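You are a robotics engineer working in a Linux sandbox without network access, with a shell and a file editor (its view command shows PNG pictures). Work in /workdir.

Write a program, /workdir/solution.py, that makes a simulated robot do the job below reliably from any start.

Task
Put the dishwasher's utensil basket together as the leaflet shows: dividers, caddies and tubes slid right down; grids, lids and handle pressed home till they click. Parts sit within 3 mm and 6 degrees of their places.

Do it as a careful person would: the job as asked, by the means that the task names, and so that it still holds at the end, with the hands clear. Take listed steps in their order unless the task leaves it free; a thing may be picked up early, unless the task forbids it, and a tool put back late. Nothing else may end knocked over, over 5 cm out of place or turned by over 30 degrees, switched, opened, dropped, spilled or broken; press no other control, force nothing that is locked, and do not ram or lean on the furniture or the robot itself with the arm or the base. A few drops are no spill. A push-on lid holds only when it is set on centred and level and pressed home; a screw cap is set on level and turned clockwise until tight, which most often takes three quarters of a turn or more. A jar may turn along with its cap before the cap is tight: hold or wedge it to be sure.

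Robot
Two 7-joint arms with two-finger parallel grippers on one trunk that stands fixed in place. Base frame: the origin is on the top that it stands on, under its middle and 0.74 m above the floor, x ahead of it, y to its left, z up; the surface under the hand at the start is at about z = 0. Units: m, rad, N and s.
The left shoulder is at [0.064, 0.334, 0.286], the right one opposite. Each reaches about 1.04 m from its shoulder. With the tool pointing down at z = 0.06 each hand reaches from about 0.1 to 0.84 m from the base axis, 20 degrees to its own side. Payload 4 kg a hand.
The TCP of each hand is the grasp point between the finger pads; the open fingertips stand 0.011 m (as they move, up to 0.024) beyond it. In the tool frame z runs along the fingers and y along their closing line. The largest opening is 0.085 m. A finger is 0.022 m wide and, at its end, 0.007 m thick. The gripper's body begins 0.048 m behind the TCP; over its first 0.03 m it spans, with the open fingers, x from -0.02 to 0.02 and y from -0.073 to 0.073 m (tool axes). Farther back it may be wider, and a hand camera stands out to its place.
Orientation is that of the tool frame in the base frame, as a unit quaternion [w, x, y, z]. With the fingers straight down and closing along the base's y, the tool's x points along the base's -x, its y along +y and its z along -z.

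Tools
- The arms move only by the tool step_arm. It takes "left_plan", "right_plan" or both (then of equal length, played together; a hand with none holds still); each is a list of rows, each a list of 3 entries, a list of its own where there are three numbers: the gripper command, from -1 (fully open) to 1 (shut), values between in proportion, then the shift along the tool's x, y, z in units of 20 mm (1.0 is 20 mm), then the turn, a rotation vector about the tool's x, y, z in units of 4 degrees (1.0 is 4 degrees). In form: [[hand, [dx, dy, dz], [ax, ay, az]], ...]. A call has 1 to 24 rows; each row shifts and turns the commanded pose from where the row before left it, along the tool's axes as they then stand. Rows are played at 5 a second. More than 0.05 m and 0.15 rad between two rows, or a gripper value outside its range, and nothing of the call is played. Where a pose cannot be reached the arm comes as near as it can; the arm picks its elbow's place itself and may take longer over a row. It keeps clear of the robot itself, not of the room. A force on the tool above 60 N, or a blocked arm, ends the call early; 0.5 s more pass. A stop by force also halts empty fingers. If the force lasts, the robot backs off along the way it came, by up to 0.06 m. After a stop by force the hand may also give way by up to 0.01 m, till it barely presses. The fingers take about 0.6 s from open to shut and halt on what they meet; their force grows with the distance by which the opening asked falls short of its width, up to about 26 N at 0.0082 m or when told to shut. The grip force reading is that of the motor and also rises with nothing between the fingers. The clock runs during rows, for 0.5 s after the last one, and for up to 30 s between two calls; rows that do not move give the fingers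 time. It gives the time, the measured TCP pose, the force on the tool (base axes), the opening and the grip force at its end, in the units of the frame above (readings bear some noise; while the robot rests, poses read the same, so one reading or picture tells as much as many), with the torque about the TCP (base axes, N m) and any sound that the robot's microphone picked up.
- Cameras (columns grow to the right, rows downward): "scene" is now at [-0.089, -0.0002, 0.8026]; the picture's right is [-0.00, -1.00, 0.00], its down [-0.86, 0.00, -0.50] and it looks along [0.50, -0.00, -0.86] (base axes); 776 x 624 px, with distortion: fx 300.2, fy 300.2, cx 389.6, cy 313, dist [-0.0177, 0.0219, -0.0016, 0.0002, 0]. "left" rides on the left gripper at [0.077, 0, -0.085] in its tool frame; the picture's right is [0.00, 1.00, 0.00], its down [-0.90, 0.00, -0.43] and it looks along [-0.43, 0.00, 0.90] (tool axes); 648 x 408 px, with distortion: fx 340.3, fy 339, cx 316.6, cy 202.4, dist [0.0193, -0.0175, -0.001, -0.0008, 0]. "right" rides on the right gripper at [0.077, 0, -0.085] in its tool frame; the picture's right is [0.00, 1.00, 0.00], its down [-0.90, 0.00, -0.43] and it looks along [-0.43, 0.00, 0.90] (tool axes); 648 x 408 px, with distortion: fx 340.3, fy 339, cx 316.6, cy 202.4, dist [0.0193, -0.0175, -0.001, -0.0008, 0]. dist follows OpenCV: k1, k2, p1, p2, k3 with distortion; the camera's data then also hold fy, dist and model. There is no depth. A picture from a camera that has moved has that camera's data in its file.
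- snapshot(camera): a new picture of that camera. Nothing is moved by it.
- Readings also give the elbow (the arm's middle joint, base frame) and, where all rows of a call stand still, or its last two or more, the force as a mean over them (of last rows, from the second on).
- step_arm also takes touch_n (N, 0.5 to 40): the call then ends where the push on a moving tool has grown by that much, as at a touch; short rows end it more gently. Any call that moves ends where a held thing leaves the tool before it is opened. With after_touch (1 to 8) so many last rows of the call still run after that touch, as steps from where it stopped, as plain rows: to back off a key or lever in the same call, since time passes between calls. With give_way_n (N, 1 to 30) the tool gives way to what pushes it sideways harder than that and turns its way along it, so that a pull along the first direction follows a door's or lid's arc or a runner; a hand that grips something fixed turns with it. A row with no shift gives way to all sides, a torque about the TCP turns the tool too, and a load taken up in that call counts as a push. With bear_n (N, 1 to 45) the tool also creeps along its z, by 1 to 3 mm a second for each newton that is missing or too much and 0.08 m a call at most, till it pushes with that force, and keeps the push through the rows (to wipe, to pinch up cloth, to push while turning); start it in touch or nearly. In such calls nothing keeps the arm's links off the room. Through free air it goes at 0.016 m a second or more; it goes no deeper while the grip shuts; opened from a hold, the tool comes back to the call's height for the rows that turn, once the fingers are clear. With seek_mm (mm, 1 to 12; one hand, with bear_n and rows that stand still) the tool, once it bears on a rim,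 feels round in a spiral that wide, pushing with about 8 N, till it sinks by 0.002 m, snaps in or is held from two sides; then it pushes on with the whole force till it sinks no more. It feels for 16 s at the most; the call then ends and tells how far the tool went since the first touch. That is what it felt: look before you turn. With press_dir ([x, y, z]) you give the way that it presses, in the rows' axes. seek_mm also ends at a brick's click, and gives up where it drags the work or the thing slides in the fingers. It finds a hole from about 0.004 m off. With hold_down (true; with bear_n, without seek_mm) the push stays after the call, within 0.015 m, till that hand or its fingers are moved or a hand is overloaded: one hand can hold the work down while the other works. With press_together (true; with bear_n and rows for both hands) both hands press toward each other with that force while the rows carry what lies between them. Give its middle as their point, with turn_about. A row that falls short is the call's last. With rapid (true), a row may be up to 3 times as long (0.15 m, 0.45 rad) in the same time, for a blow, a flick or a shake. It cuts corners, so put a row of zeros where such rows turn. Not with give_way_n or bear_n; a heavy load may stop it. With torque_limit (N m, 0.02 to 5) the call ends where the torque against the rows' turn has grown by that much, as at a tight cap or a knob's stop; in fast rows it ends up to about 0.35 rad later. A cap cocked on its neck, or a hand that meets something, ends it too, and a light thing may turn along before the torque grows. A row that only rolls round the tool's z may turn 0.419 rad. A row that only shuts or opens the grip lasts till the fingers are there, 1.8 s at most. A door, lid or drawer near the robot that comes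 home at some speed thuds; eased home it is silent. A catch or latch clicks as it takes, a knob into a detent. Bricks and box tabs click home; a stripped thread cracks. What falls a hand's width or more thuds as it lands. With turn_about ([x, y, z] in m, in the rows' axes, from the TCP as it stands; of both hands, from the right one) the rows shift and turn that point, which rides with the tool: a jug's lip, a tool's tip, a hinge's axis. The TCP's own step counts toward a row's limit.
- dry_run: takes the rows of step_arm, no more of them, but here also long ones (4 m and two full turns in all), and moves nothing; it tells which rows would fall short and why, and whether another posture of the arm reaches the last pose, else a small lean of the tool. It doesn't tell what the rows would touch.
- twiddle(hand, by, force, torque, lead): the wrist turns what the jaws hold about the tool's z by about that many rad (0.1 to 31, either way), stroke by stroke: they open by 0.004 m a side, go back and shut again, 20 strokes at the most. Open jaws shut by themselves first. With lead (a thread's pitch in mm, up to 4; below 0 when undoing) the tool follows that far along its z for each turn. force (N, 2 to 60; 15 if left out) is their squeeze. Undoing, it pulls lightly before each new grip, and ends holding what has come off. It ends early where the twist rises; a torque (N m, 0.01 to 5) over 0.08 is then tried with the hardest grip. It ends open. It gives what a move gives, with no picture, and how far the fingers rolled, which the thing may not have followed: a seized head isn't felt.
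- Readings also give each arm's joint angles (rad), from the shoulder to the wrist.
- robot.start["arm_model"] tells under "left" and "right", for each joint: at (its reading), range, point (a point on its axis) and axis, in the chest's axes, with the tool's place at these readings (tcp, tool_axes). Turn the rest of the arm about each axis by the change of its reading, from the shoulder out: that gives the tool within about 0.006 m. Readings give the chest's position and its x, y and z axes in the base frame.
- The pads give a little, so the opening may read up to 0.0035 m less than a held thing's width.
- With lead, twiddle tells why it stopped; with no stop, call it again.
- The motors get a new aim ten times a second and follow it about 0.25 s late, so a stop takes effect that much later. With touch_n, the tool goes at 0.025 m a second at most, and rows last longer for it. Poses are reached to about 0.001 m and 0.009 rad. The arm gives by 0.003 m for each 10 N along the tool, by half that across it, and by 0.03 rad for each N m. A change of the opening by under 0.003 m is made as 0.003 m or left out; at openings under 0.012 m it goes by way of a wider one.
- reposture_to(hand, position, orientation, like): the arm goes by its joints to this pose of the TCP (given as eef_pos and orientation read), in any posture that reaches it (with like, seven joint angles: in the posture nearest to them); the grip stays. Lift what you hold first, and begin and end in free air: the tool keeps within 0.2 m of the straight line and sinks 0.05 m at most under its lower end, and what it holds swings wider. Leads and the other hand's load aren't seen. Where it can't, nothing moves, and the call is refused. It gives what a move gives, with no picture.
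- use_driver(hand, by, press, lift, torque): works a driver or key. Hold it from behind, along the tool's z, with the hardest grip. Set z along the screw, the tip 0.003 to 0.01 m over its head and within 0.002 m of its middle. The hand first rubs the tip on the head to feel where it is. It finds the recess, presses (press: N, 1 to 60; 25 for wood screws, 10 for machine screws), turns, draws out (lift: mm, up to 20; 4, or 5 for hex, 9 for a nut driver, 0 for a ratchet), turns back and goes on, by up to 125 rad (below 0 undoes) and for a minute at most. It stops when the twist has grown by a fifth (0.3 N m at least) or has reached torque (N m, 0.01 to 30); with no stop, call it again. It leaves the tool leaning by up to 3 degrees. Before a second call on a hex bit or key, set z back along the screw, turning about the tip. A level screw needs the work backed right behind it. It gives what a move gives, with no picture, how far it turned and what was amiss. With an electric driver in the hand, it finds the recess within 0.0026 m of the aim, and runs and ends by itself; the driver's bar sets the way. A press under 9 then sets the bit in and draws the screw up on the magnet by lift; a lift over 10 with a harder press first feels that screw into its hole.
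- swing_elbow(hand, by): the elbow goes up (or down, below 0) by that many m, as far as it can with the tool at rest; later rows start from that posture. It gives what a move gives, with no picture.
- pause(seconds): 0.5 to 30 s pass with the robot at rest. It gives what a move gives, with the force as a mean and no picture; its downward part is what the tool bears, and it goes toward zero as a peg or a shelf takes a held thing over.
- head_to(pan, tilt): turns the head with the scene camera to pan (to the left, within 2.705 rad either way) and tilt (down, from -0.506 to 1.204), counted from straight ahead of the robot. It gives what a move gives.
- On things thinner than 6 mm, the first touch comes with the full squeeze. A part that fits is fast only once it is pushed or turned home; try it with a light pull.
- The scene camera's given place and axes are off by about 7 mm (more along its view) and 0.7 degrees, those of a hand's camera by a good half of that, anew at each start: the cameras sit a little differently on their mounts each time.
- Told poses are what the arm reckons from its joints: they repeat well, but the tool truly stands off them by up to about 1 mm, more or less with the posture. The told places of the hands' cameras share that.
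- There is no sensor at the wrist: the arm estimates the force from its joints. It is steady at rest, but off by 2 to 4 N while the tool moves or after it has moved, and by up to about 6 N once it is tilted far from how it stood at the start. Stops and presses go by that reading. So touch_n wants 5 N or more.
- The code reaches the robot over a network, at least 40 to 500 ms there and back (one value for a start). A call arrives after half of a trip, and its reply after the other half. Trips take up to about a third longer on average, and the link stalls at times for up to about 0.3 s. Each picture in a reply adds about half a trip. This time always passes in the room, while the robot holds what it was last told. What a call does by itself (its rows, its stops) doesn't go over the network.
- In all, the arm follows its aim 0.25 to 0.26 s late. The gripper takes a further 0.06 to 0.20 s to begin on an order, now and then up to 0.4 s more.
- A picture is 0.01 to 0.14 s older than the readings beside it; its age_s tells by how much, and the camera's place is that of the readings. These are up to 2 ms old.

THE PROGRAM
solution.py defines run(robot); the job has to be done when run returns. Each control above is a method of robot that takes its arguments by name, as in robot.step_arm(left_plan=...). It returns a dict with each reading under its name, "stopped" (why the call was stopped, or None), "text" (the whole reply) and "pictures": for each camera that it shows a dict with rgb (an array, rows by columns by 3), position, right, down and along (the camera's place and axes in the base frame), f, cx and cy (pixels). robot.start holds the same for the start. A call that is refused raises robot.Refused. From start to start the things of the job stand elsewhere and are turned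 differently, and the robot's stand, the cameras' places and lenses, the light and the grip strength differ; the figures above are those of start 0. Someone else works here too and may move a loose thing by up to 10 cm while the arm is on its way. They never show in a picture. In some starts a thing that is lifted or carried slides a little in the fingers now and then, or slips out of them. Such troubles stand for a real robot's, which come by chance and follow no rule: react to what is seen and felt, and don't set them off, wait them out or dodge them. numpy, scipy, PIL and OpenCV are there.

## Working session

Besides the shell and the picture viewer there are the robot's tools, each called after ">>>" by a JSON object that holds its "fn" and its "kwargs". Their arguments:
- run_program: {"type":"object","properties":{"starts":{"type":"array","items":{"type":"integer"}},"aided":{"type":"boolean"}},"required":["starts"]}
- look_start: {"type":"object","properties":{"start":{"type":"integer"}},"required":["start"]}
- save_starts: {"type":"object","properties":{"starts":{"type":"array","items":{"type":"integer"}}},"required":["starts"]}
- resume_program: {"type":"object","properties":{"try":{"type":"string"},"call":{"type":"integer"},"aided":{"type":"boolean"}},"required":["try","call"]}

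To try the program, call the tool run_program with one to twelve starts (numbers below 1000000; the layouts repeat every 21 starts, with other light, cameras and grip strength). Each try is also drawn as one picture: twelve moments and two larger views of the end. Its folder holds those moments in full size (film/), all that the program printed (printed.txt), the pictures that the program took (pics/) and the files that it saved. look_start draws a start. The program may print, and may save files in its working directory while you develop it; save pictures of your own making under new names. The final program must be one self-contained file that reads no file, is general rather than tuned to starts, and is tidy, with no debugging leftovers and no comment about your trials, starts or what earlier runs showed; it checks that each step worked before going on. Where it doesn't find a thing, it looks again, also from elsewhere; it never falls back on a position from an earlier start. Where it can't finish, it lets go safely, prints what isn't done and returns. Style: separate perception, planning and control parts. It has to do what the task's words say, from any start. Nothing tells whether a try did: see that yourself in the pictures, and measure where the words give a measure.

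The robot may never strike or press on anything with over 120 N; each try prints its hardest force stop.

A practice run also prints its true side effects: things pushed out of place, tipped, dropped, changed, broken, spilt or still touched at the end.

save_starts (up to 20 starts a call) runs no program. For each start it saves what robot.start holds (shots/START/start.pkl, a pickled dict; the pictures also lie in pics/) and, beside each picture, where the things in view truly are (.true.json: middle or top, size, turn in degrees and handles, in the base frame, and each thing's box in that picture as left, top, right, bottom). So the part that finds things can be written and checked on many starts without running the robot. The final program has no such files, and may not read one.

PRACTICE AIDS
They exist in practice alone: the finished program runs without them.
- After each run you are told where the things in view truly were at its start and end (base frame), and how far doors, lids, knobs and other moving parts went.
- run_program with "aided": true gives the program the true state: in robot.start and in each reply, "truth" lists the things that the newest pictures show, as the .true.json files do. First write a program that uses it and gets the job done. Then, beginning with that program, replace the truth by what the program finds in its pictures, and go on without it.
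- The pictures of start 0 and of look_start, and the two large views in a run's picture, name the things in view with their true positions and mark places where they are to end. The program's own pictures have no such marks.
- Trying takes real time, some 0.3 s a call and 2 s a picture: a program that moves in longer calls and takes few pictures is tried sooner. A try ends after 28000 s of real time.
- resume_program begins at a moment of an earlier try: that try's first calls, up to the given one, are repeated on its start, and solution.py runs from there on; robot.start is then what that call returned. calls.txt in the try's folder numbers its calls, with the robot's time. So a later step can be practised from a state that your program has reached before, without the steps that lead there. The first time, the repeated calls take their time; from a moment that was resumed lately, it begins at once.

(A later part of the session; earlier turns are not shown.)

```bash
cd /workdir/dev; cat src/g_arm.py exp/log.py; cat sm.sh sm.py lg.sh
```

```text
from f_planning import *  #DEV


# ======================================================================
# Control: one arm
# ======================================================================

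WIDEST = 85 * MM
TOUCH = 8.0


class Trouble(Exception):
    """A step didn't work; the job looks again and tries anew."""


class Slipped(Trouble):
    """The part has left the fingers."""


class Arm:
    def __init__(self, robot, readings, name):
        self.robot, self.readings, self.name = robot, readings, name
        chest = frame(readings["chest position"], np.transpose(readings["chest axes"]))
        self.kinematics = Kinematics(readings["arm_model"][name], chest)
        self.load, self.held = None, None       # the body in the fingers, and its pose in the tool frame
        self.command, self.clicked = -1.0, False
        self.mount, self.camera = np.eye(4), np.eye(4)
        told = self.picture().told
        self.aim, self.camera = self.pose, inverse(self.pose) @ told

    def read(self, key):
        return np.array(self.readings[f"{self.name}_{key}"])

    @property
    def pose(self):
        return frame(self.read("eef_pos"), Rotation.from_quat(np.roll(self.read("orientation"), -1)).as_matrix())

    @property
    def joints(self):
        return self.read("joint angles")

    @property
    def opening(self):
        return float(self.read("opening"))

    def call(self, control, **arguments):
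        """Runs one of the robot's controls; tells why it stopped short, or None."""
        reply = getattr(self.robot, control)(**arguments)
        self.readings.update(reply)
        self.clicked |= any(sound in str(reply.get("heard")) for sound in ("snap", "click"))
        note_reply(self, control, arguments, reply)  #LOG
        if reply["stopped"]:
            self.aim = self.pose
        if self.load and self.opening < 0.4 * HANDLING[self.load.shape].width:
            raise Slipped(f"the {self.load.shape.name} slipped out of the {self.name} hand")
        return reply["stopped"]

    def play(self, rows, **options):
        return self.call("step_arm", **{f"{self.name}_plan": rows}, **options)

    def move(self, *goals, stride=25 * MM, **options):
        """Goes straight from goal to goal; tells why it stopped short, or None."""
        poses = [self.aim]
        for goal in goals:
            start = poses[-1]
            distance, angle = gap_between(start, goal)
            count = int(max(distance, angle * 0.2) / stride - 1e-6) + 1
            poses += [blend(start, goal, (k + 1) / count) for k in range(count)]
        steps = [inverse(before) @ after for before, after in zip(poses, poses[1:])]
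        rows = [[self.command, (step[:3, 3] / 0.02).tolist(), (rotation_vector(step) / (4 * DEG)).tolist()]
                for step in steps]
        for first in range(0, len(rows), 24):
            self.aim = poses[min(first + 24, len(rows))]
            stopped = self.play(rows[first:first + 24], **options)
            if stopped:
                return stopped
        return None

    def feel(self, *goals, stride=5 * MM, touch=TOUCH):
        """Like move, but slowly and only up to a touch."""
        return self.move(*goals, stride=stride, touch_n=touch)

    def rise(self, height, **options):
        return self.move(shift(z=height) @ self.aim, **options)

    def swing(self, goal, joints):
        """Goes by the joints to the goal; tells why it stopped short, or None."""
        orientation = np.roll(Rotation.from_matrix(goal[:3, :3]).as_quat(), 1)
        start, self.aim = self.aim, goal
        try:
            return self.call("reposture_to", hand=self.name, position=goal[:3, 3].tolist(),
                             orientation=orientation.tolist(), like=joints.tolist())
        except self.robot.Refused as refusal:
            note("refused", refusal)  #LOG
            self.aim = start
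            return str(refusal)

    def grip(self, opening):
        self.command = float(np.clip(1 - 2 * opening / WIDEST, -1, 1))
        self.play([[self.command, [0, 0, 0], [0, 0, 0]]] * 3)

    def release(self, opening):
        self.load = None
        self.grip(opening)

    def press(self, limit=32.0):
        """Pushes down, from a touch, till a click or that force; then eases off again."""
        start, depth = self.aim, 0.0
        while not self.clicked and abs(self.read("ft_force")[2]) < limit and depth < 24 * MM:
            depth += 2 * MM
            self.rise(-2 * MM, stride=1 * MM)
        self.move(shift(z=2 * MM) @ start, stride=4 * MM)

    def picture(self):
        self.call("pause", seconds=0.5)
        reply = self.robot.snapshot(camera=self.name)
        view = View(reply["pictures"][self.name], self.mount)
        view.tool = view.told @ inverse(self.camera)
        note_picture(self, reply, view)  #LOG
        return view


# ======================================================================
# Control: getting about and looking
# ======================================================================

class Pilot:
    def __init__(self, planner):
        self.planner = planner

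    def travel(self, arm, goal):
        """Takes the hand up, across and down to the goal."""
        planner = self.planner
        distance, angle = gap_between(arm.aim, goal)
        if distance < 0.05 and angle < 0.25 and planner.goes_straight(arm, goal):
            self.feel_to(arm, goal)
            return
        above = self.swing_over(arm, goal)
        if above is None:
            self.swing_over(arm, planner.halfway(arm, goal))
            above = self.swing_over(arm, goal)
        if above is None:
            raise Trouble(f"the {arm.name} arm finds no way to its goal")
        self.feel_to(arm, goal)

    def swing_over(self, arm, goal):
        for height in HEIGHTS:
            lifted = self.planner.raised(arm, arm.aim, height, arm.joints)
            if lifted is not arm.aim:
                arm.move(lifted)
            above = self.planner.raised(arm, goal, height)
            joints = self.planner.swing(arm, above)
            if joints is not None and not arm.swing(above, joints):
                return above
        return None

    @staticmethod
    def feel_to(arm, goal):
        for _ in range(2):
            if np.allclose(arm.aim, goal) or not arm.feel(goal, touch=10.0):
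                break
        distance, angle = gap_between(arm.pose, goal)
        if distance > 5 * MM or angle > 3 * DEG:
            arm.rise(20 * MM)
            raise Trouble(f"the {arm.name} hand was held up on its way")

    def park(self, arm):
        pose = self.planner.park_pose(arm)
        if gap_between(arm.aim, pose)[0] > 0.01:
            self.travel(arm, pose)

    def picture(self, arm):
        """A picture from where the hand is, with the robot's own parts marked as hiding."""
        view, other = arm.picture(), self.planner.other(arm)
        view.blinds = [(view.tool, finger_boxes(arm.opening)), (other.pose, hand_boxes(other.opening))]
        for each in self.planner.arms:
            base = base_solid(each)
            view.blinds += [*each.kinematics.links(each.joints), (base.pose, base.boxes)]
        return view

    def picture_from(self, arm, pose):
        self.travel(arm, pose)
        return self.picture(arm)
import pickle, time, traceback
SH = []; TRUTH = {}; STATE = dict(t=0.0, calls=0)
LOGF = None
NAMES = {'divider': 'basket divider', 'handle': 'basket handle', 'caddy lid': 'caddy lid', 'tube': 'chopstick tube', 'fork grid': 'fork grid', 'spoon grid': 'spoon grid', 'caddy': 'side caddy', 'basket': 'utensil basket'}
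def tw(a, b):
    t = twist_between(a, b); return np.round(np.r_[t[:3] / MM, t[3:] / DEG], 1)
def note(*a):
    global LOGF
    if LOGF is None: LOGF = open('log.txt', 'w')
    print(f"{STATE['t']:6.1f} c{STATE['calls']} p{len(SH) - 1}", *a, file=LOGF, flush=True)
def note_reply(arm, control, arguments, reply):
    STATE['t'] = reply.get('time_s', STATE['t']); STATE['calls'] += 1
    if reply.get('heard') and reply['heard'] != 'snap': note('   heard', reply['heard'])
    s = reply['stopped']
    if s and 'changed by as much as was asked' not in s: note('   stopped', control, s[:160], arm.read('ft_force'))
    elif not s and hasattr(arm, 'aim'):
        d, a = gap_between(arm.aim, arm.pose)
        if (d > 3 * MM or a > 1.5 * DEG) and abs(arm.read('ft_force')[2]) < 6: note('   short', arm.name, control, tw(arm.aim, arm.pose), np.round(arm.joints, 2), reply['text'][:0])
def note_picture(arm, reply, view):
    STATE['calls'] += 1
    d = dict(reply['pictures'][arm.name]); d['rgb'] = cv2.imencode('.png', d['rgb'])[1]
    d.update(cam=arm.name, truth=reply.get('truth'), tool=view.tool, opening=arm.opening, mount=arm.mount, held=arm.held if arm.load else None, load=arm.load and arm.load.shape.name,
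             joints={k: arm.readings[k + '_joint angles'] for k in ('left', 'right')}, openings={k: arm.readings[k + '_opening'] for k in ('left', 'right')},
             world=[(b.shape.name, b.pose) for b in STATE['job'].world.things] if 'job' in STATE else [], t=STATE['t'])
    SH.append(d)
    if reply.get('truth'): STATE['truth'] = reply['truth']
def off_truth(body):
    c = [t for t in STATE.get('truth', []) if t['name'] == NAMES.get(body.shape.name)]
    if not c: return ''
    t = min(c, key=lambda t: np.linalg.norm(t['centre'] - body.middle))
    y = wrap(heading(body.pose) - t['yaw'] * DEG) / DEG
    if body.shape.name not in ('basket', 'caddy', 'tube'): y = (y + 90) % 180 - 90
    return f"truth{np.round(np.r_[(body.middle - t['centre']) / MM, y], 1).tolist()} tilt {t['tilt']}"
def note_world(world):
    note('world', ' '.join(f"{b.shape.name}({b.middle[0]/MM:.0f},{b.middle[1]/MM:.0f},{b.middle[2]/MM:.0f}|{heading(b.pose)/DEG:.0f})" for b in world.things))
def note_way(way):
    note('==', way.part.shape.name, way.arm.name, 'from', np.round(way.part.middle, 3), 'to', np.round(way.goal[:3, 3], 3), round(heading(way.goal) / DEG), 'seat' if way.seat else 'STOPOVER', 'lean', round(np.degrees(np.arccos(min(1, -way.grip[2, 2])))), 'cost', round(way.cost, 1))
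_do_step = Job.do_step
def do_step(self, step):
    try:
        _do_step(self, step)
    except Trouble as trouble:
        note('GIVEN UP', trouble)
        if not GO_ON: raise
        self.empty_hands()
Job.do_step = do_step
GO_ON = True
def run(robot):
    np.set_printoptions(suppress=True, linewidth=200)
    t0 = time.process_time()
    try:
        STATE['job'] = Job(robot); STATE['job'].run()
    except Exception:
        note(traceback.format_exc()); print(traceback.format_exc()[-400:])
    finally:
        note('cpu', round(time.process_time() - t0))
        pickle.dump(dict(shots=SH, model=robot.start['arm_model']), open('shots.pkl', 'wb'))
#!/bin/bash
# sm.sh run starts... : one line per part
r=$1; shift
for s in "$@"; do echo "##### $s"; python3 /workdir/dev/sm.py $r $s; done
import sys,re
import numpy as np
out=[];cur=None
def nums(s): return [float(x) for x in re.findall(r'-?\d+\.?\d*',s)]
for l in open(f'/workdir/runs/{int(sys.argv[1]):03d}_start{sys.argv[2]}/log.txt'):
    l=re.sub(r'\s+',' ',l.strip()); m=re.match(r'(\S+) c(\d+) p(\d+) (.*)',l)
    if not m: out.append('\n  '+l[:160]); continue
    t,c,p,r=m.groups()
    if r.startswith('=='):
        w=re.match(r'== (.*?) (left|right) .* (seat|STOPOVER|\w+) lean (\d+)',r)
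        out.append(f"\nc{c} p{p} {w[1]} {w[2][0]}{'' if w[3]=='seat' else ' '+w[3]}{'' if w[4]=='0' else ' L'+w[4]}:")
    elif r.startswith('work'):
        n=nums(r)
        if max(map(abs,n[2:5]))>2.5 or max(map(abs,n[5:8]))>2.5: out.append(f' HELD@p{p}{[round(x) for x in n[2:8]]}'.replace(', ',','))
        elif max(map(abs,n[8:11]))>2.5: out.append(f' HOST@p{p}{[round(x) for x in n[8:14]]}'.replace(', ',','))
        elif min(n[:2])<0.55: out.append(f' q{n[0]},{n[1]}')
        else: out.append('.')
    elif r.startswith('entry'):
        if 'None' not in r: out.append(f' STUCK@p{p}')
    elif r.startswith('down'):
        if abs(nums(r)[0])>3: out.append(f' down{nums(r)[0]}')
    elif r.startswith('pressed'): out.append(' click' if 'True' in r else ' NOCLICK')
    elif r.startswith('seat'):
        n=nums(r); out.append(' ok' if n[0]>.55 and max(map(abs,n[1:4]))<2 and max(map(abs,n[4:7]))<2.5 else f' seat{n[:7]}'.replace(', ',','))
    elif r.startswith('see'):
        n=nums(r)
        if n[0]<0.6 or max(map(abs,n[1:4]))>3 or (len(n)>9 and max(map(abs,n[7:10]))>3): out.append(f' see{n[0]}{[round(x) for x in n[1:11]]}'.replace(', ',','))
    elif r.startswith('watcher'):
        if 'False' in r: out.append(' NOWATCH')
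    elif r.startswith(('miss','gripped','world','basket [')): pass
    elif r.startswith('mount'):
        if 'False' in r: out.append(' '+r)
    else:
        s=f' <{r[:110]}@p{p}>'
        if not out or out[-1]!=s: out.append(s)
print(''.join(out))
#!/bin/bash
# lg.sh run start : compact log
sed -e 's/  */ /g' -e 's/\[ /[/g' -e 's/ \]/]/g' -e 's/\.\([] ]\)/\1/g' -e 's/-0\([] ]\)/0\1/g' /workdir/runs/$1_start$2/log.txt | grep -v "stopped step_arm stopped in row.*touch" | cut -c1-${3:-230}
```

```bash
cd /workdir/dev; cat src/h_job.py
```

```text
from g_arm import *  #DEV


# ======================================================================
# Control: finding out where things are
# ======================================================================

WORK_AREA = np.array([[0.0, -0.62], [0.6, 0.8]])
SURVEY = {"left": ((0.62, -90), (0.40, -90), (0.18, -90), (0.36, 90)),
          "right": ((-0.46, 90), (-0.24, 90), (-0.02, 90), (-0.15, -90))}


class Scout:
    def __init__(self, world, planner, pilot):
        self.world, self.planner, self.pilot = world, planner, pilot

    def sweep(self, x=0.34):
        """Pictures of the whole table, by hand."""
        views = {}
        for arm in self.planner.arms:
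            self.pilot.park(self.planner.other(arm))
            poses = [shift(x, y, 0.32) @ turn(z=yaw * DEG) @ DOWN for y, yaw in SURVEY[arm.name]]
            views[arm] = [self.pilot.picture_from(arm, pose) for pose in poses if self.planner.reachable(arm, pose)]
        return views

    def first_look(self):
        for x in (0.34, 0.42, 0.28):
            views = self.sweep(x)
            found = find(sum(views.values(), []), BASKET, [], WORK_AREA, 1, spread=STANDING, view_spread=UNCALIBRATED)
            if found:
                break
        else:
            raise Trouble("the basket is nowhere to be seen")
        self.world.basket, self.world.things = found[0], found
        close = [view for arm in self.planner.arms[::-1] for view in self.calibrate_camera(arm, views[arm])]
        turn_basket_right([view for view in close if view.from_side], self.world.basket)
        note("basket", MATCH)  #LOG
        self.take_stock(sum(views.values(), close))
        self.planner.unknown = []

    def calibrate_camera(self, arm, earlier):
        """Finds the error of the camera's mount from views of the basket, and gives those views."""
        self.pilot.park(self.planner.other(arm))
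        basket = self.world.basket
        front = heading(basket.pose) + np.pi / 2 * np.sign(np.sin(heading(basket.pose)))
        for farther in (0, 0.03, 0.06):
            poses = [(look_pose(arm, basket.middle, front + turned * DEG, elevation * DEG, distance + farther), turned)
                     for turned, elevation, distance in ((0, 48, 0.33), (90, 58, 0.3), (180, 82, 0.27), (270, 58, 0.3))]
            poses = [(pose, turned) for pose, turned in poses if self.planner.reachable(arm, pose)]
            poses.sort(key=lambda item: arm.kinematics.solve(item[0])[6])
            views = [self.pilot.picture_from(arm, pose) for pose, _ in poses]
            for view, (_, turned) in zip(views, poses):
                view.from_side = turned == 0
            mount = calibrate(views, basket) if len(views) > 2 else None
            note("mount", arm.name, len(views), mount is not None and tw(np.eye(4), mount))  #LOG
            if mount is not None:
                arm.mount = mount
                for view in earlier:
                    view.pose = view.told @ mount
                return views
        raise Trouble(f"the {arm.name} camera doesn't make out the basket")

    def take_stock(self, views, area=WORK_AREA):
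        """Adds the things that these views show and that are not known yet."""
        things = self.world.things
        if self.world.missing(LEAFLET):
            things += find(views, LEAFLET, things, area + ((0.3, 0), (0.2, 0)), 1, LEAFLET_LEAN, range(-40, 41, 5))
        for shape in (CADDY, TUBE, SPOON_GRID, FORK_GRID, TRAY, LID, DIVIDER, HANDLE):
            trays = self.world.loose(TRAY) if shape in (DIVIDER, HANDLE) else []
            for where in [*(area_around(tray.middle, 0.16) for tray in trays), area]:
                if self.world.missing(shape):
                    things += find(views, shape, things, where, self.world.missing(shape))
        note_world(self.world)  #LOG

    def views_of(self, point, count=2, distance=0.3):
        """Pictures of a place from several sides, by the hand that is best placed."""
        arms = sorted(self.planner.arms, key=lambda arm: abs(np.linalg.norm((point - arm.kinematics.shoulder)[:2]) - 0.4))
        for arm in [arm for arm in arms if not arm.load and not self.planner.other(arm).load]:
            poses = [look_pose(arm, point, azimuth * DEG, 65 * DEG, distance) for azimuth in (0, 135, 270, 45, 180, 315, 90, 225)]
            poses = [pose for pose in poses if self.planner.reachable(arm, pose, parked=True)][:count]
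            if poses:
                self.pilot.park(self.planner.other(arm))
                arm.grip(WIDEST)
                return [self.pilot.picture_from(arm, pose) for pose in poses]
        return []

    def look_for(self, shape, near=None):
        """Looks around the place where a part was lost, then over the whole table."""
        if near is not None:
            self.take_stock(self.views_of(near * (1, 1, 0), 3, 0.36), area_around(near, 0.2))
        for x in (0.34, 0.42):
            if not self.world.loose(shape):
                self.take_stock(sum(self.sweep(x).values(), []))

    def follow_basket(self):
        """Finds the basket again when it isn't where it was."""
        world, basket = self.world, self.world.basket
        views = self.views_of(basket.middle, 3, 0.34)
        poses = [levelled(basket.pose) @ turn(z=yaw * DEG) for yaw in range(-45, 46, 5)]
        others = [body for body in world.things if body not in world.assembly]
        body, merit = locate(views, basket.shape, poses, 0.11, others, spread=STANDING)
        note("follow basket", merit, tw(basket.pose, body.pose))  #LOG
        if merit > LIKELY:
            world.put(basket, body.pose)


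# ======================================================================
# Control: handling the parts
# ======================================================================

class BasketMoved(Trouble):
    pass


class Fitter:
    def __init__(self, world, planner, pilot):
        self.world, self.planner, self.pilot = world, planner, pilot

    def pick(self, way):
        """Takes hold of the part where a last look shows it."""
        arm, part, shape = way.arm, way.part, way.part.shape
        self.pilot.park(self.planner.other(arm))
        part.pose = part.pose @ way.flip
        clearance = shift(z=shape.bounds[1, 2] - HANDLING[shape].depth + 30 * MM)
        arm.grip(open_width(shape))
        views = []
        for _ in range(3):
            views.append(self.pilot.picture_from(arm, clearance @ part.pose @ way.grip))
            distance, angle = self.see_part(views, part)
            if distance > 12 * MM or angle > 12 * DEG:
                raise Trouble(f"the {shape.name} isn't as it was")
            if distance < 2.5 * MM and angle < 3 * DEG:
                break
        goal = part.pose @ way.grip
        arm.feel(clearance @ goal, goal)
        if gap_between(arm.pose, goal)[0] > 4 * MM:
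            arm.rise(clearance[2, 3])
            raise Trouble(f"the fingers met something beside the {shape.name}")
        arm.grip(0)
        note("gripped", arm.opening, tw(goal, arm.pose))  #LOG
        if abs(arm.opening - HANDLING[shape].width) > max(0.6 * min(HANDLING[shape].width, 6 * MM), 0):
            arm.grip(open_width(shape))
            arm.rise(clearance[2, 3])
            raise Trouble(f"the fingers didn't close on the {shape.name}")
        arm.load, arm.held = part, inverse(way.grip)
        arm.rise(20 * MM, stride=7 * MM)

    def see_part(self, views, part):
        """Updates a loose part's pose and tells by how much; forgets the part if it is gone."""
        others = [body for body in self.world.things if body is not part]
        body, merit = follow(views, part, others, STILL)
        if HANDLING[part.shape].railed and merit > 0.7 * LIKELY:
            turned, turned_merit = check_turn(views, body, others)
            if turned_merit > merit and gap_between(body.pose, turned.pose)[1] > 4 * DEG:
                body, merit = turned, turned_merit
        note("see", part.shape.name, round(merit, 2), tw(part.pose, body.pose), off_truth(body))  #LOG
        if merit < LIKELY + 0.1:
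            self.world.things.remove(part)
            raise Gone(part)
        change = gap_between(part.pose, body.pose)
        part.pose = body.pose
        return change

    def see_host(self, views, host):
        """Updates the pose of the basket, or of a caddy on it."""
        before = host.pose  #LOG
        self.world.put(host, levelled(host.pose))
        STATE['host'] = -1  #LOG
        if agreement(views, host, self.world.things)[1] < 60:
            return
        body, merit = follow(views, host, self.world.things)
        STATE['host'] = merit  #LOG
        if merit < LIKELY:
            note("host", round(merit, 2), tw(before, body.pose))  #LOG
            raise BasketMoved("the basket isn't where it was")
        self.world.put(host, body.pose)

    def look_at_work(self, arm, seat, watcher):
        """Sees the held part and its host in the same pictures."""
        world, part, host = self.world, arm.load, self.world.host(seat)
        views = [self.pilot.picture(each) for each in (arm, watcher) if each]
        tool, before = views[0].tool, host.pose
        merit = see_in_hand(views, part, arm.held, world.things)
        if merit < 0.8 * LIKELY:
            note("in hand", round(merit, 2), tw(arm.held, inverse(tool) @ part.pose))  #LOG
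            raise Trouble(f"the {part.shape.name} isn't seen in the hand")
        held = arm.held  #LOG
        arm.held = inverse(tool) @ part.pose
        self.see_host(views, host)
        seen = Body(host.shape, host.pose)
        fit(views, {part: Play(tool, in_hand_spread(part)), seen: Play(host.pose, STANDING)},
            [body for body in world.things if body is not host], WORK_VIEWS[:len(views)], reaches=(3, 2, 1.5))
        world.put(host, seen.pose)
        arm.held = inverse(tool) @ part.pose
        note("work", np.round([merit, STATE['host']], 2), "held", tw(held, arm.held), "host", tw(before, host.pose))  #LOG

    def line_up(self, arm, seat, wanted, watcher):
        """Brings the held part to the wanted pose, which is given in its host's frame."""
        part, handling = arm.load, HANDLING[arm.load.shape]
        key, host = frame(handling.key), self.world.host(seat)
        for leeway in np.arange(0.6, 1.1, 0.1) * MM:
            self.look_at_work(arm, seat, watcher)
            miss = twist_between(part.pose @ key, host.pose @ wanted @ key)
            note("  miss", tw(wanted @ key, inverse(host.pose) @ part.pose @ key))  #LOG
            turned = np.abs(miss[3:]).max() > (0.6 if handling.plate else 1.2) * DEG
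            if not turned and np.abs(miss[:2]).max() < leeway and abs(miss[2]) < 1.2 * MM:
                break
            arm.feel(host.pose @ wanted @ inverse(part.pose) @ arm.aim if turned else frame(miss[:3].round(3)) @ arm.aim)

    def put_in(self, way):
        """Lines the held part up with its seat, slides it down and presses it home; gives the watching arm."""
        arm, seat, handling = way.arm, way.seat, HANDLING[way.part.shape]
        host, key, mouth = self.world.host(seat), frame(handling.key), handling.mouth

        def place(height, along=0.0, tilt=0.0, out=0.0):
            return shift(z=height) @ way.goal @ key @ shift(out, along) @ turn(x=-tilt) @ inverse(key)

        corner_first = (-1.3 * MM, 4 * DEG) if handling.plate else (0.0, 0.0)
        ready = place(mouth + 5 * MM, *corner_first)
        high = place(HEIGHTS[0] - (host.pose @ way.goal)[2, 3], *corner_first)
        self.pilot.travel(arm, host.pose @ high @ inverse(arm.held))
        watcher = self.post_watcher(arm, host.pose @ ready)
        for attempt in range(5):
            self.look_at_work(arm, seat, watcher)
            aside = place(0, out=4 * MM * handling.railed) @ inverse(place(0))
            arm.feel(*(host.pose @ aside @ pose @ inverse(arm.held) for pose in (high, ready)[attempt > 0:]))
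            self.line_up(arm, seat, ready, watcher)
            base = inverse(host.pose @ ready) @ arm.aim
            if handling.plate:
                entry = [place(mouth - 1.5 * MM, *corner_first), place(mouth - 4 * MM, 0.7 * MM, 4 * DEG),
                         place(mouth - 8 * MM, 1.2 * MM, 4 * DEG), place(mouth - 9 * MM, 0.8 * MM)]
            else:
                entry = [place(mouth - 5 * MM)]
            lined_up, arm.clicked = arm.aim, False
            stopped = arm.feel(*(host.pose @ pose @ base for pose in entry), stride=1 * MM)
            note("  entry", stopped and stopped[:30], tw(way.goal, inverse(host.pose) @ arm.pose @ arm.held))  #LOG
            if not stopped and self.slide_down(arm, host.pose @ way.goal, mouth):
                if handling.clicks:
                    arm.press()
                    note("  pressed", arm.clicked)  #LOG
                return watcher
            arm.move(shift(z=(lined_up - arm.aim)[2, 3] + 4 * MM) @ arm.aim, stride=5 * MM)
        raise Trouble(f"the {way.part.shape.name} doesn't go in")

    def post_watcher(self, arm, part_pose):
        watcher, shape = self.planner.other(arm), arm.load.shape
        points = [HANDLING[shape].key + 8 * MM * corners_of(np.array([[-1] * 3, [1] * 3])), corners_of(shape.bounds)]
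        pose = self.planner.watch_pose(watcher, apply(part_pose, np.concatenate(points)))
        note("  watcher", pose is not None and np.round(pose[:3, 3], 2))  #LOG
        if pose is None:
            return None
        watcher.grip(WIDEST)
        self.pilot.travel(watcher, pose)
        return watcher

    @staticmethod
    def slide_down(arm, seat_pose, mouth):
        """Lowers the part till it stands on something; tells whether it has gone in."""
        def height():
            return (arm.pose @ arm.held @ frame(HANDLING[arm.load.shape].key) - seat_pose)[2, 3] - HANDLING[arm.load.shape].key[2]

        for _ in range(3):
            if height() < 12 * MM or not arm.feel(shift(z=8 * MM - height()) @ arm.aim, stride=4 * MM):
                arm.feel(shift(z=-10 * MM - height()) @ arm.aim, stride=1 * MM)
            note("  down", round(height() / MM, 1), arm.read("ft_force"))  #LOG
            if height() < 3.5 * MM:
                return True
            if height() > mouth - 15 * MM:
                return False
        return True

    def let_go(self, arm):
        """Opens the fingers and lifts them off the part."""
        part, handling = arm.load, HANDLING[arm.load.shape]
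        part.pose = arm.pose @ arm.held
        arm.release(handling.width + 10 * MM)
        arm.rise(part.shape.bounds[1, 2] - handling.depth + 35 * MM, stride=12 * MM)

    def set_down(self, arm, goal):
        """Stands the held part on the table."""
        view = self.pilot.picture_from(arm, shift(z=30 * MM) @ goal @ inverse(arm.held))
        if see_in_hand([view], arm.load, arm.held, self.world.things) > 0.8 * LIKELY:
            arm.held = inverse(view.tool) @ arm.load.pose
        arm.feel(*(shift(z=height) @ goal @ inverse(arm.held) for height in (20 * MM, -8 * MM)), stride=2 * MM)
        arm.rise(2 * MM)
        self.let_go(arm)

    def offset_from_seat(self, way, cameras):
        """How far the part stands from its seat (a twist in the seat's frame), or None if it isn't seen there."""
        world, part, host = self.world, way.part, self.world.host(way.seat)
        views = [self.pilot.picture(arm) for arm in cameras]
        before, others = host.pose, [body for body in world.things if body is not part]
        part.pose = host.pose @ way.goal
        shifts = lattice_of(1.5 * MM, 3 * MM, 3 * MM, 7.5 * MM) + UP * 6 * MM
        part.pose = frame(shifts[search(views, part, [part.pose], shifts, 1.5 * MM, others)[0].argmax()]) @ part.pose
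        fit(views, {part: Play(frame(part.middle), (2 * MM,) * 3 + (0.02,) * 3), host: Play(host.pose, STANDING)},
            others, [CALIBRATED] * len(views), reaches=(3, 3, 2, 1.5))
        merit, relative = quality(views, part, others), inverse(host.pose) @ part.pose
        host.pose, part.pose = before, before @ relative
        middle = frame(part.shape.middle)
        offset = twist_between(middle, inverse(way.goal) @ relative @ middle)
        note("  seat", round(merit, 2), np.round(np.r_[offset[:3] / MM, offset[3:] / DEG], 1), off_truth(part))  #LOG
        return offset if merit > 0.8 * LIKELY else None

    def press_on(self, way):
        """Presses on the top of a part with the shut fingers."""
        arm, shape = way.arm, way.part.shape
        start = arm.aim
        top = apply(way.part.pose, (-23.5 * MM * (shape is CADDY), 0, shape.bounds[1, 2]))
        touching = frame(top, start[:3, :3]) @ shift(z=-fingertip(0))
        arm.grip(0)
        arm.clicked = False
        arm.feel(shift(z=15 * MM) @ touching, shift(z=-15 * MM) @ touching, stride=2 * MM)
        arm.press(32.0 if HANDLING[shape].clicks else 15.0)
        arm.move(start)

    def mount(self, way):
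        """Takes a part to its seat and makes sure that it is home."""
        arm, handling = way.arm, HANDLING[way.part.shape]
        self.pick(way)
        cameras = [arm, *filter(None, [self.put_in(way)])]
        self.let_go(arm)
        for presses_left in (2, 1, 0):
            offset = self.offset_from_seat(way, cameras)
            if offset is None:
                self.world.things.remove(way.part)
                raise Gone(way.part)
            if np.linalg.norm(offset[:2]) > 3 * MM or np.linalg.norm(offset[3:]) > 6 * DEG:
                break
            if offset[2] < 2 * MM and (arm.clicked or not handling.clicks or not presses_left):
                self.world.fill(way.seat, way.part)
                return
            if presses_left:
                self.press_on(way)
        raise Trouble(f"the {way.part.shape.name} doesn't sit right")

    def slide_basket(self, goal):
        world, way = self.world, self.planner.basket_slide(goal)
        if way is None:
            raise Trouble("no hand can take hold of the basket")
        arm, grip = way
        note("slide basket", arm.name, tw(world.basket.pose, goal))  #LOG
        self.pilot.park(self.planner.other(arm))
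        arm.grip(24 * MM)
        self.see_host([self.pilot.picture_from(arm, shift(z=55 * MM) @ world.basket.pose @ grip)], world.basket)
        if arm.feel(shift(z=40 * MM) @ world.basket.pose @ grip, world.basket.pose @ grip):
            arm.rise(55 * MM)
            raise Trouble("the fingers met the basket")
        arm.grip(0)
        start = arm.pose
        arm.feel(goal @ grip, touch=12.0)
        world.put(world.basket, levelled(arm.pose @ inverse(start) @ world.basket.pose))
        arm.grip(20 * MM)
        arm.rise(55 * MM, stride=12 * MM)
        self.see_host([self.pilot.picture(arm)], world.basket)
        note("slid", round(STATE['host'], 2), tw(goal, world.basket.pose))  #LOG


class Gone(Trouble):
    def __init__(self, part):
        super().__init__(f"the {part.shape.name} isn't where it was")
        self.place = part.middle


# ======================================================================
# The job
# ======================================================================

class Job:
    def __init__(self, robot):
        readings = dict(robot.start)
        self.arms = [Arm(robot, readings, name) for name in ("left", "right")]
        self.world = World()
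        self.planner = Planner(self.world, self.arms)
        self.pilot = Pilot(self.planner)
        self.scout = Scout(self.world, self.planner, self.pilot)
        self.fitter = Fitter(self.world, self.planner, self.pilot)

    def run(self):
        try:
            self.scout.first_look()
            for step in self.world.steps:
                self.do_step(step)
        except Trouble as trouble:
            print("Stopped:", trouble)
        self.finish()

    def do_step(self, step):
        shape, lost_at = step[0].shape, None
        for _ in range(10):
            seats = [seat for seat in step if not seat.part and self.world.host(seat)]
            if not seats:
                return
            try:
                self.empty_hands()
                if lost_at is not None or not self.world.loose(shape):
                    near, lost_at = lost_at, None
                    self.scout.look_for(shape, near)
                self.make_room()
                self.fill_one(seats)
            except Trouble as trouble:
                note("TROUBLE", trouble)  #LOG
                if isinstance(trouble, Slipped):
                    arm = next(arm for arm in self.arms if arm.load)
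                    lost_at = apply(arm.pose @ arm.held, arm.load.shape.middle)
                    self.world.things.remove(arm.load)
                    arm.release(WIDEST)
                elif isinstance(trouble, Gone):
                    lost_at = trouble.place
                elif isinstance(trouble, BasketMoved):
                    self.empty_hands()
                    self.scout.follow_basket()
        if not all(seat.part for seat in step):
            raise Trouble(f"a {shape.name} could not be put in")

    def make_room(self):
        goal = self.planner.basket_spot()
        if goal is not None:
            self.fitter.slide_basket(goal)

    def fill_one(self, seats):
        parts = self.world.loose(seats[0].shape)
        if not parts:
            raise Trouble(f"no {seats[0].shape.name} is to be seen")
        ways = [way for part in parts for way in self.planner.transfers(part, seats)[:1]]
        if ways:
            way = min(ways, key=lambda way: way.cost)
            note_way(way)  #LOG
            self.fitter.mount(way)
            return
        way = None if HANDLING[parts[0].shape].plate else self.planner.stopover(parts[0], seats)
        if way is None:
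            raise Trouble(f"the {parts[0].shape.name} is out of reach")
        note_way(way)  #LOG
        self.fitter.pick(way)
        self.fitter.set_down(way.arm, way.goal)

    def empty_hands(self):
        """Stands whatever is still held on a free spot."""
        for arm in self.arms:
            if arm.load:
                self.pilot.park(self.planner.other(arm))
                spot = next(self.planner.free_spots(arm.load.shape, []))
                self.fitter.set_down(arm, frame(spot) @ turn(z=heading(arm.pose @ arm.held)))

    def finish(self):
        for tidy in (self.empty_hands, *(lambda arm=arm: self.pilot.park(arm) for arm in self.arms)):
            try:
                tidy()
            except Trouble as trouble:
                print("While clearing the hands:", trouble)
        left = [seat.shape.name for seat in self.world.seats if not seat.part]
        print("Not done: " + ", ".join(left) if left else "The basket is put together.")


def run(robot):
    Job(robot).run()
```

```bash
cd /workdir/dev; cat sh.py mock.py ed.py t7.py; ls ../runs | tail -30; df -h /workdir | tail -1; free -m; nproc
```

```text
"""helpers for the run shots"""
from dv import *
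from f_planning import *
import glob
BYNAME={s.name:s for s in (BASKET,DIVIDER,HANDLE,CADDY,TUBE,SPOON_GRID,FORK_GRID,LID,TRAY,LEAFLET)}
KIN={}
def loadrun(run,st):
    d=pickle.load(open(f'/workdir/runs/{run:03d}_start{st}/shots.pkl','rb'))
    for k in ('left','right'): KIN[k]=Kinematics(d['model'][k],shift(z=0.2857))
    return d['shots']
def view_of(s,mount=None):
    s=dict(s); s['rgb']=cv2.imdecode(s['rgb'],1)
    v=View(s,s['mount'] if mount is None else mount); v.tool=s['tool']; v.blinds.append((s['tool'],finger_boxes(s['opening'])))
    for k,q in s['joints'].items():
        v.blinds+=KIN[k].links(np.array(q))+[(frame(KIN[k].shoulder*(1,1,0)),block(46,46,(0,335))[None])]
        if k!=s['cam']: v.blinds.append((KIN[k].forward(np.array(q))[0],hand_boxes(s['openings'][k])))
    return v
def world_of(s): return [Body(BYNAME[n],p.copy()) for n,p in s['world']]
def save(ims,name='/tmp/o.png',cols=2):
    h=max(i.shape[0] for i in ims); w=max(i.shape[1] for i in ims)
    rows=-(-len(ims)//cols); out=np.zeros((rows*h,min(cols,len(ims))*w,3),np.uint8)
    for k,i in enumerate(ims): out[k//cols*h:k//cols*h+i.shape[0],k%cols*w:k%cols*w+i.shape[1]]=i
    Image.fromarray(out).save(name)
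if __name__=='__main__':
    sh=loadrun(int(sys.argv[1]),int(sys.argv[2])); ims=[]
    for k in eval(sys.argv[3]):
        im=np.ascontiguousarray(cv2.imdecode(sh[k]['rgb'],1)[::-1,::-1]); cv2.putText(im,f"p{k} {sh[k]['cam']} {sh[k]['t']:.0f}s",(5,20),0,0.6,(255,0,0),2); ims.append(im)
    save(ims,cols=int(sys.argv[4]) if len(sys.argv)>4 else 2)
from sh import *
class MockArm:
    def __init__(s,name,shot):
        s.name=name; s.kinematics=KIN[name]; s.joints=np.array(shot['joints'][name]); s.opening=shot['openings'][name]; s.load=None; s.held=None
        s.pose=s.aim=s.kinematics.forward(s.joints)[0]
        s.camera=frame((0.077,0,-0.085),squared_up(np.column_stack([[0,1,0],[-0.9,0,-0.43],[-0.43,0,0.9]])))
def mock(shot):
    w=World(); w.things=world_of(shot); w.basket=w.things[0]
    p=Planner(w,[MockArm(n,shot) for n in ('left','right')]); p.unknown=[]
    return w,p
def why(p,arm,pose,opening,without):
    obs=p.obstacles(arm,without,parked=True)
    j=arm.kinematics.solve(pose)
    if j is None: return 'no ik'
    for rise in (0,.03,.07,.13):
        a=arm.kinematics.solve(shift(z=rise)@pose,j)
        if a is None: return f'no ik at {rise}'
        for i,s in enumerate(arm_solids(arm,a,opening)):
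            for k,o in enumerate(obs+[base_solid(arm)]*(i>1)):
                if s.meets(o): return f'rise {rise} solid {i} obstacle {k}/{len(obs)} at {np.round((o.low+o.high)/2,2)} sep {separation(s.pose,s.boxes,o.pose,o.boxes)*1e3:.1f}'
    return 'ok'
def sub(path, old, new):
    path='/workdir/dev/src/'+path if '/' not in path else path
    s=open(path).read()
    assert s.count(old)==1, (path, s.count(old), old)
    open(path,'w').write(s.replace(old,new))
def between(path, start, end, new):
    """replaces from `start` up to (not including) `end`"""
    path='/workdir/dev/src/'+path if '/' not in path else path
    s=open(path).read()
    assert s.count(start)==1, (path, s.count(start), start)
    i=s.index(start); j=s.index(end,i+1) if end else len(s)
    open(path,'w').write(s[:i]+new+s[j:])
from sh import *
from h_job import *
import h_job, resource
h_job.note_world=lambda w: print(' '.join(f"{b.shape.name}({b.middle[0]/MM:.0f},{b.middle[1]/MM:.0f},{b.middle[2]/MM:.0f}|{heading(b.pose)/DEG:.0f})" for b in w.things))
sh=loadrun(int(sys.argv[1]),int(sys.argv[2]))
n=int(sys.argv[3])
mounts={s['cam']:s['mount'] for s in sh}
if len(sh)<=n:
    mounts={'right':sh[n-1]['mount'],'left':None}
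print({k:None if m is None else tw(np.eye(4),m) for k,m in mounts.items()})
views=[view_of(s,mounts[s['cam']]) for s in sh[2:n]]
w=World(); w.basket=world_of(sh[n-1])[0]; w.things=[w.basket]
t=time.process_time()
Scout(w,None,None).take_stock(views)
print('cpu',time.process_time()-t,'MB',resource.getrusage(0).ru_maxrss/1e3, len(LOG))
print([(n,round(m,2)) for n,_,m,_ in LOG])
008_start0
009_start0
010_start1
010_start10
010_start12
010_start13
010_start15
010_start17
010_start2
010_start4
010_start7
010_start9
011_start1
012_start0
012_start1
012_start2
012_start3
012_start4
012_start5
013_start0
013_start1
013_start2
013_start3
013_start5
014_start3
014_start4
014_start5
014_start6
014_start7
014_start8
/dev/vda        252G  3.1G   79G   4% /
               total        used        free      shared  buff/cache   available
Mem:            3984         294        3775          13          76        3689
Swap:              0           0           0
2
```

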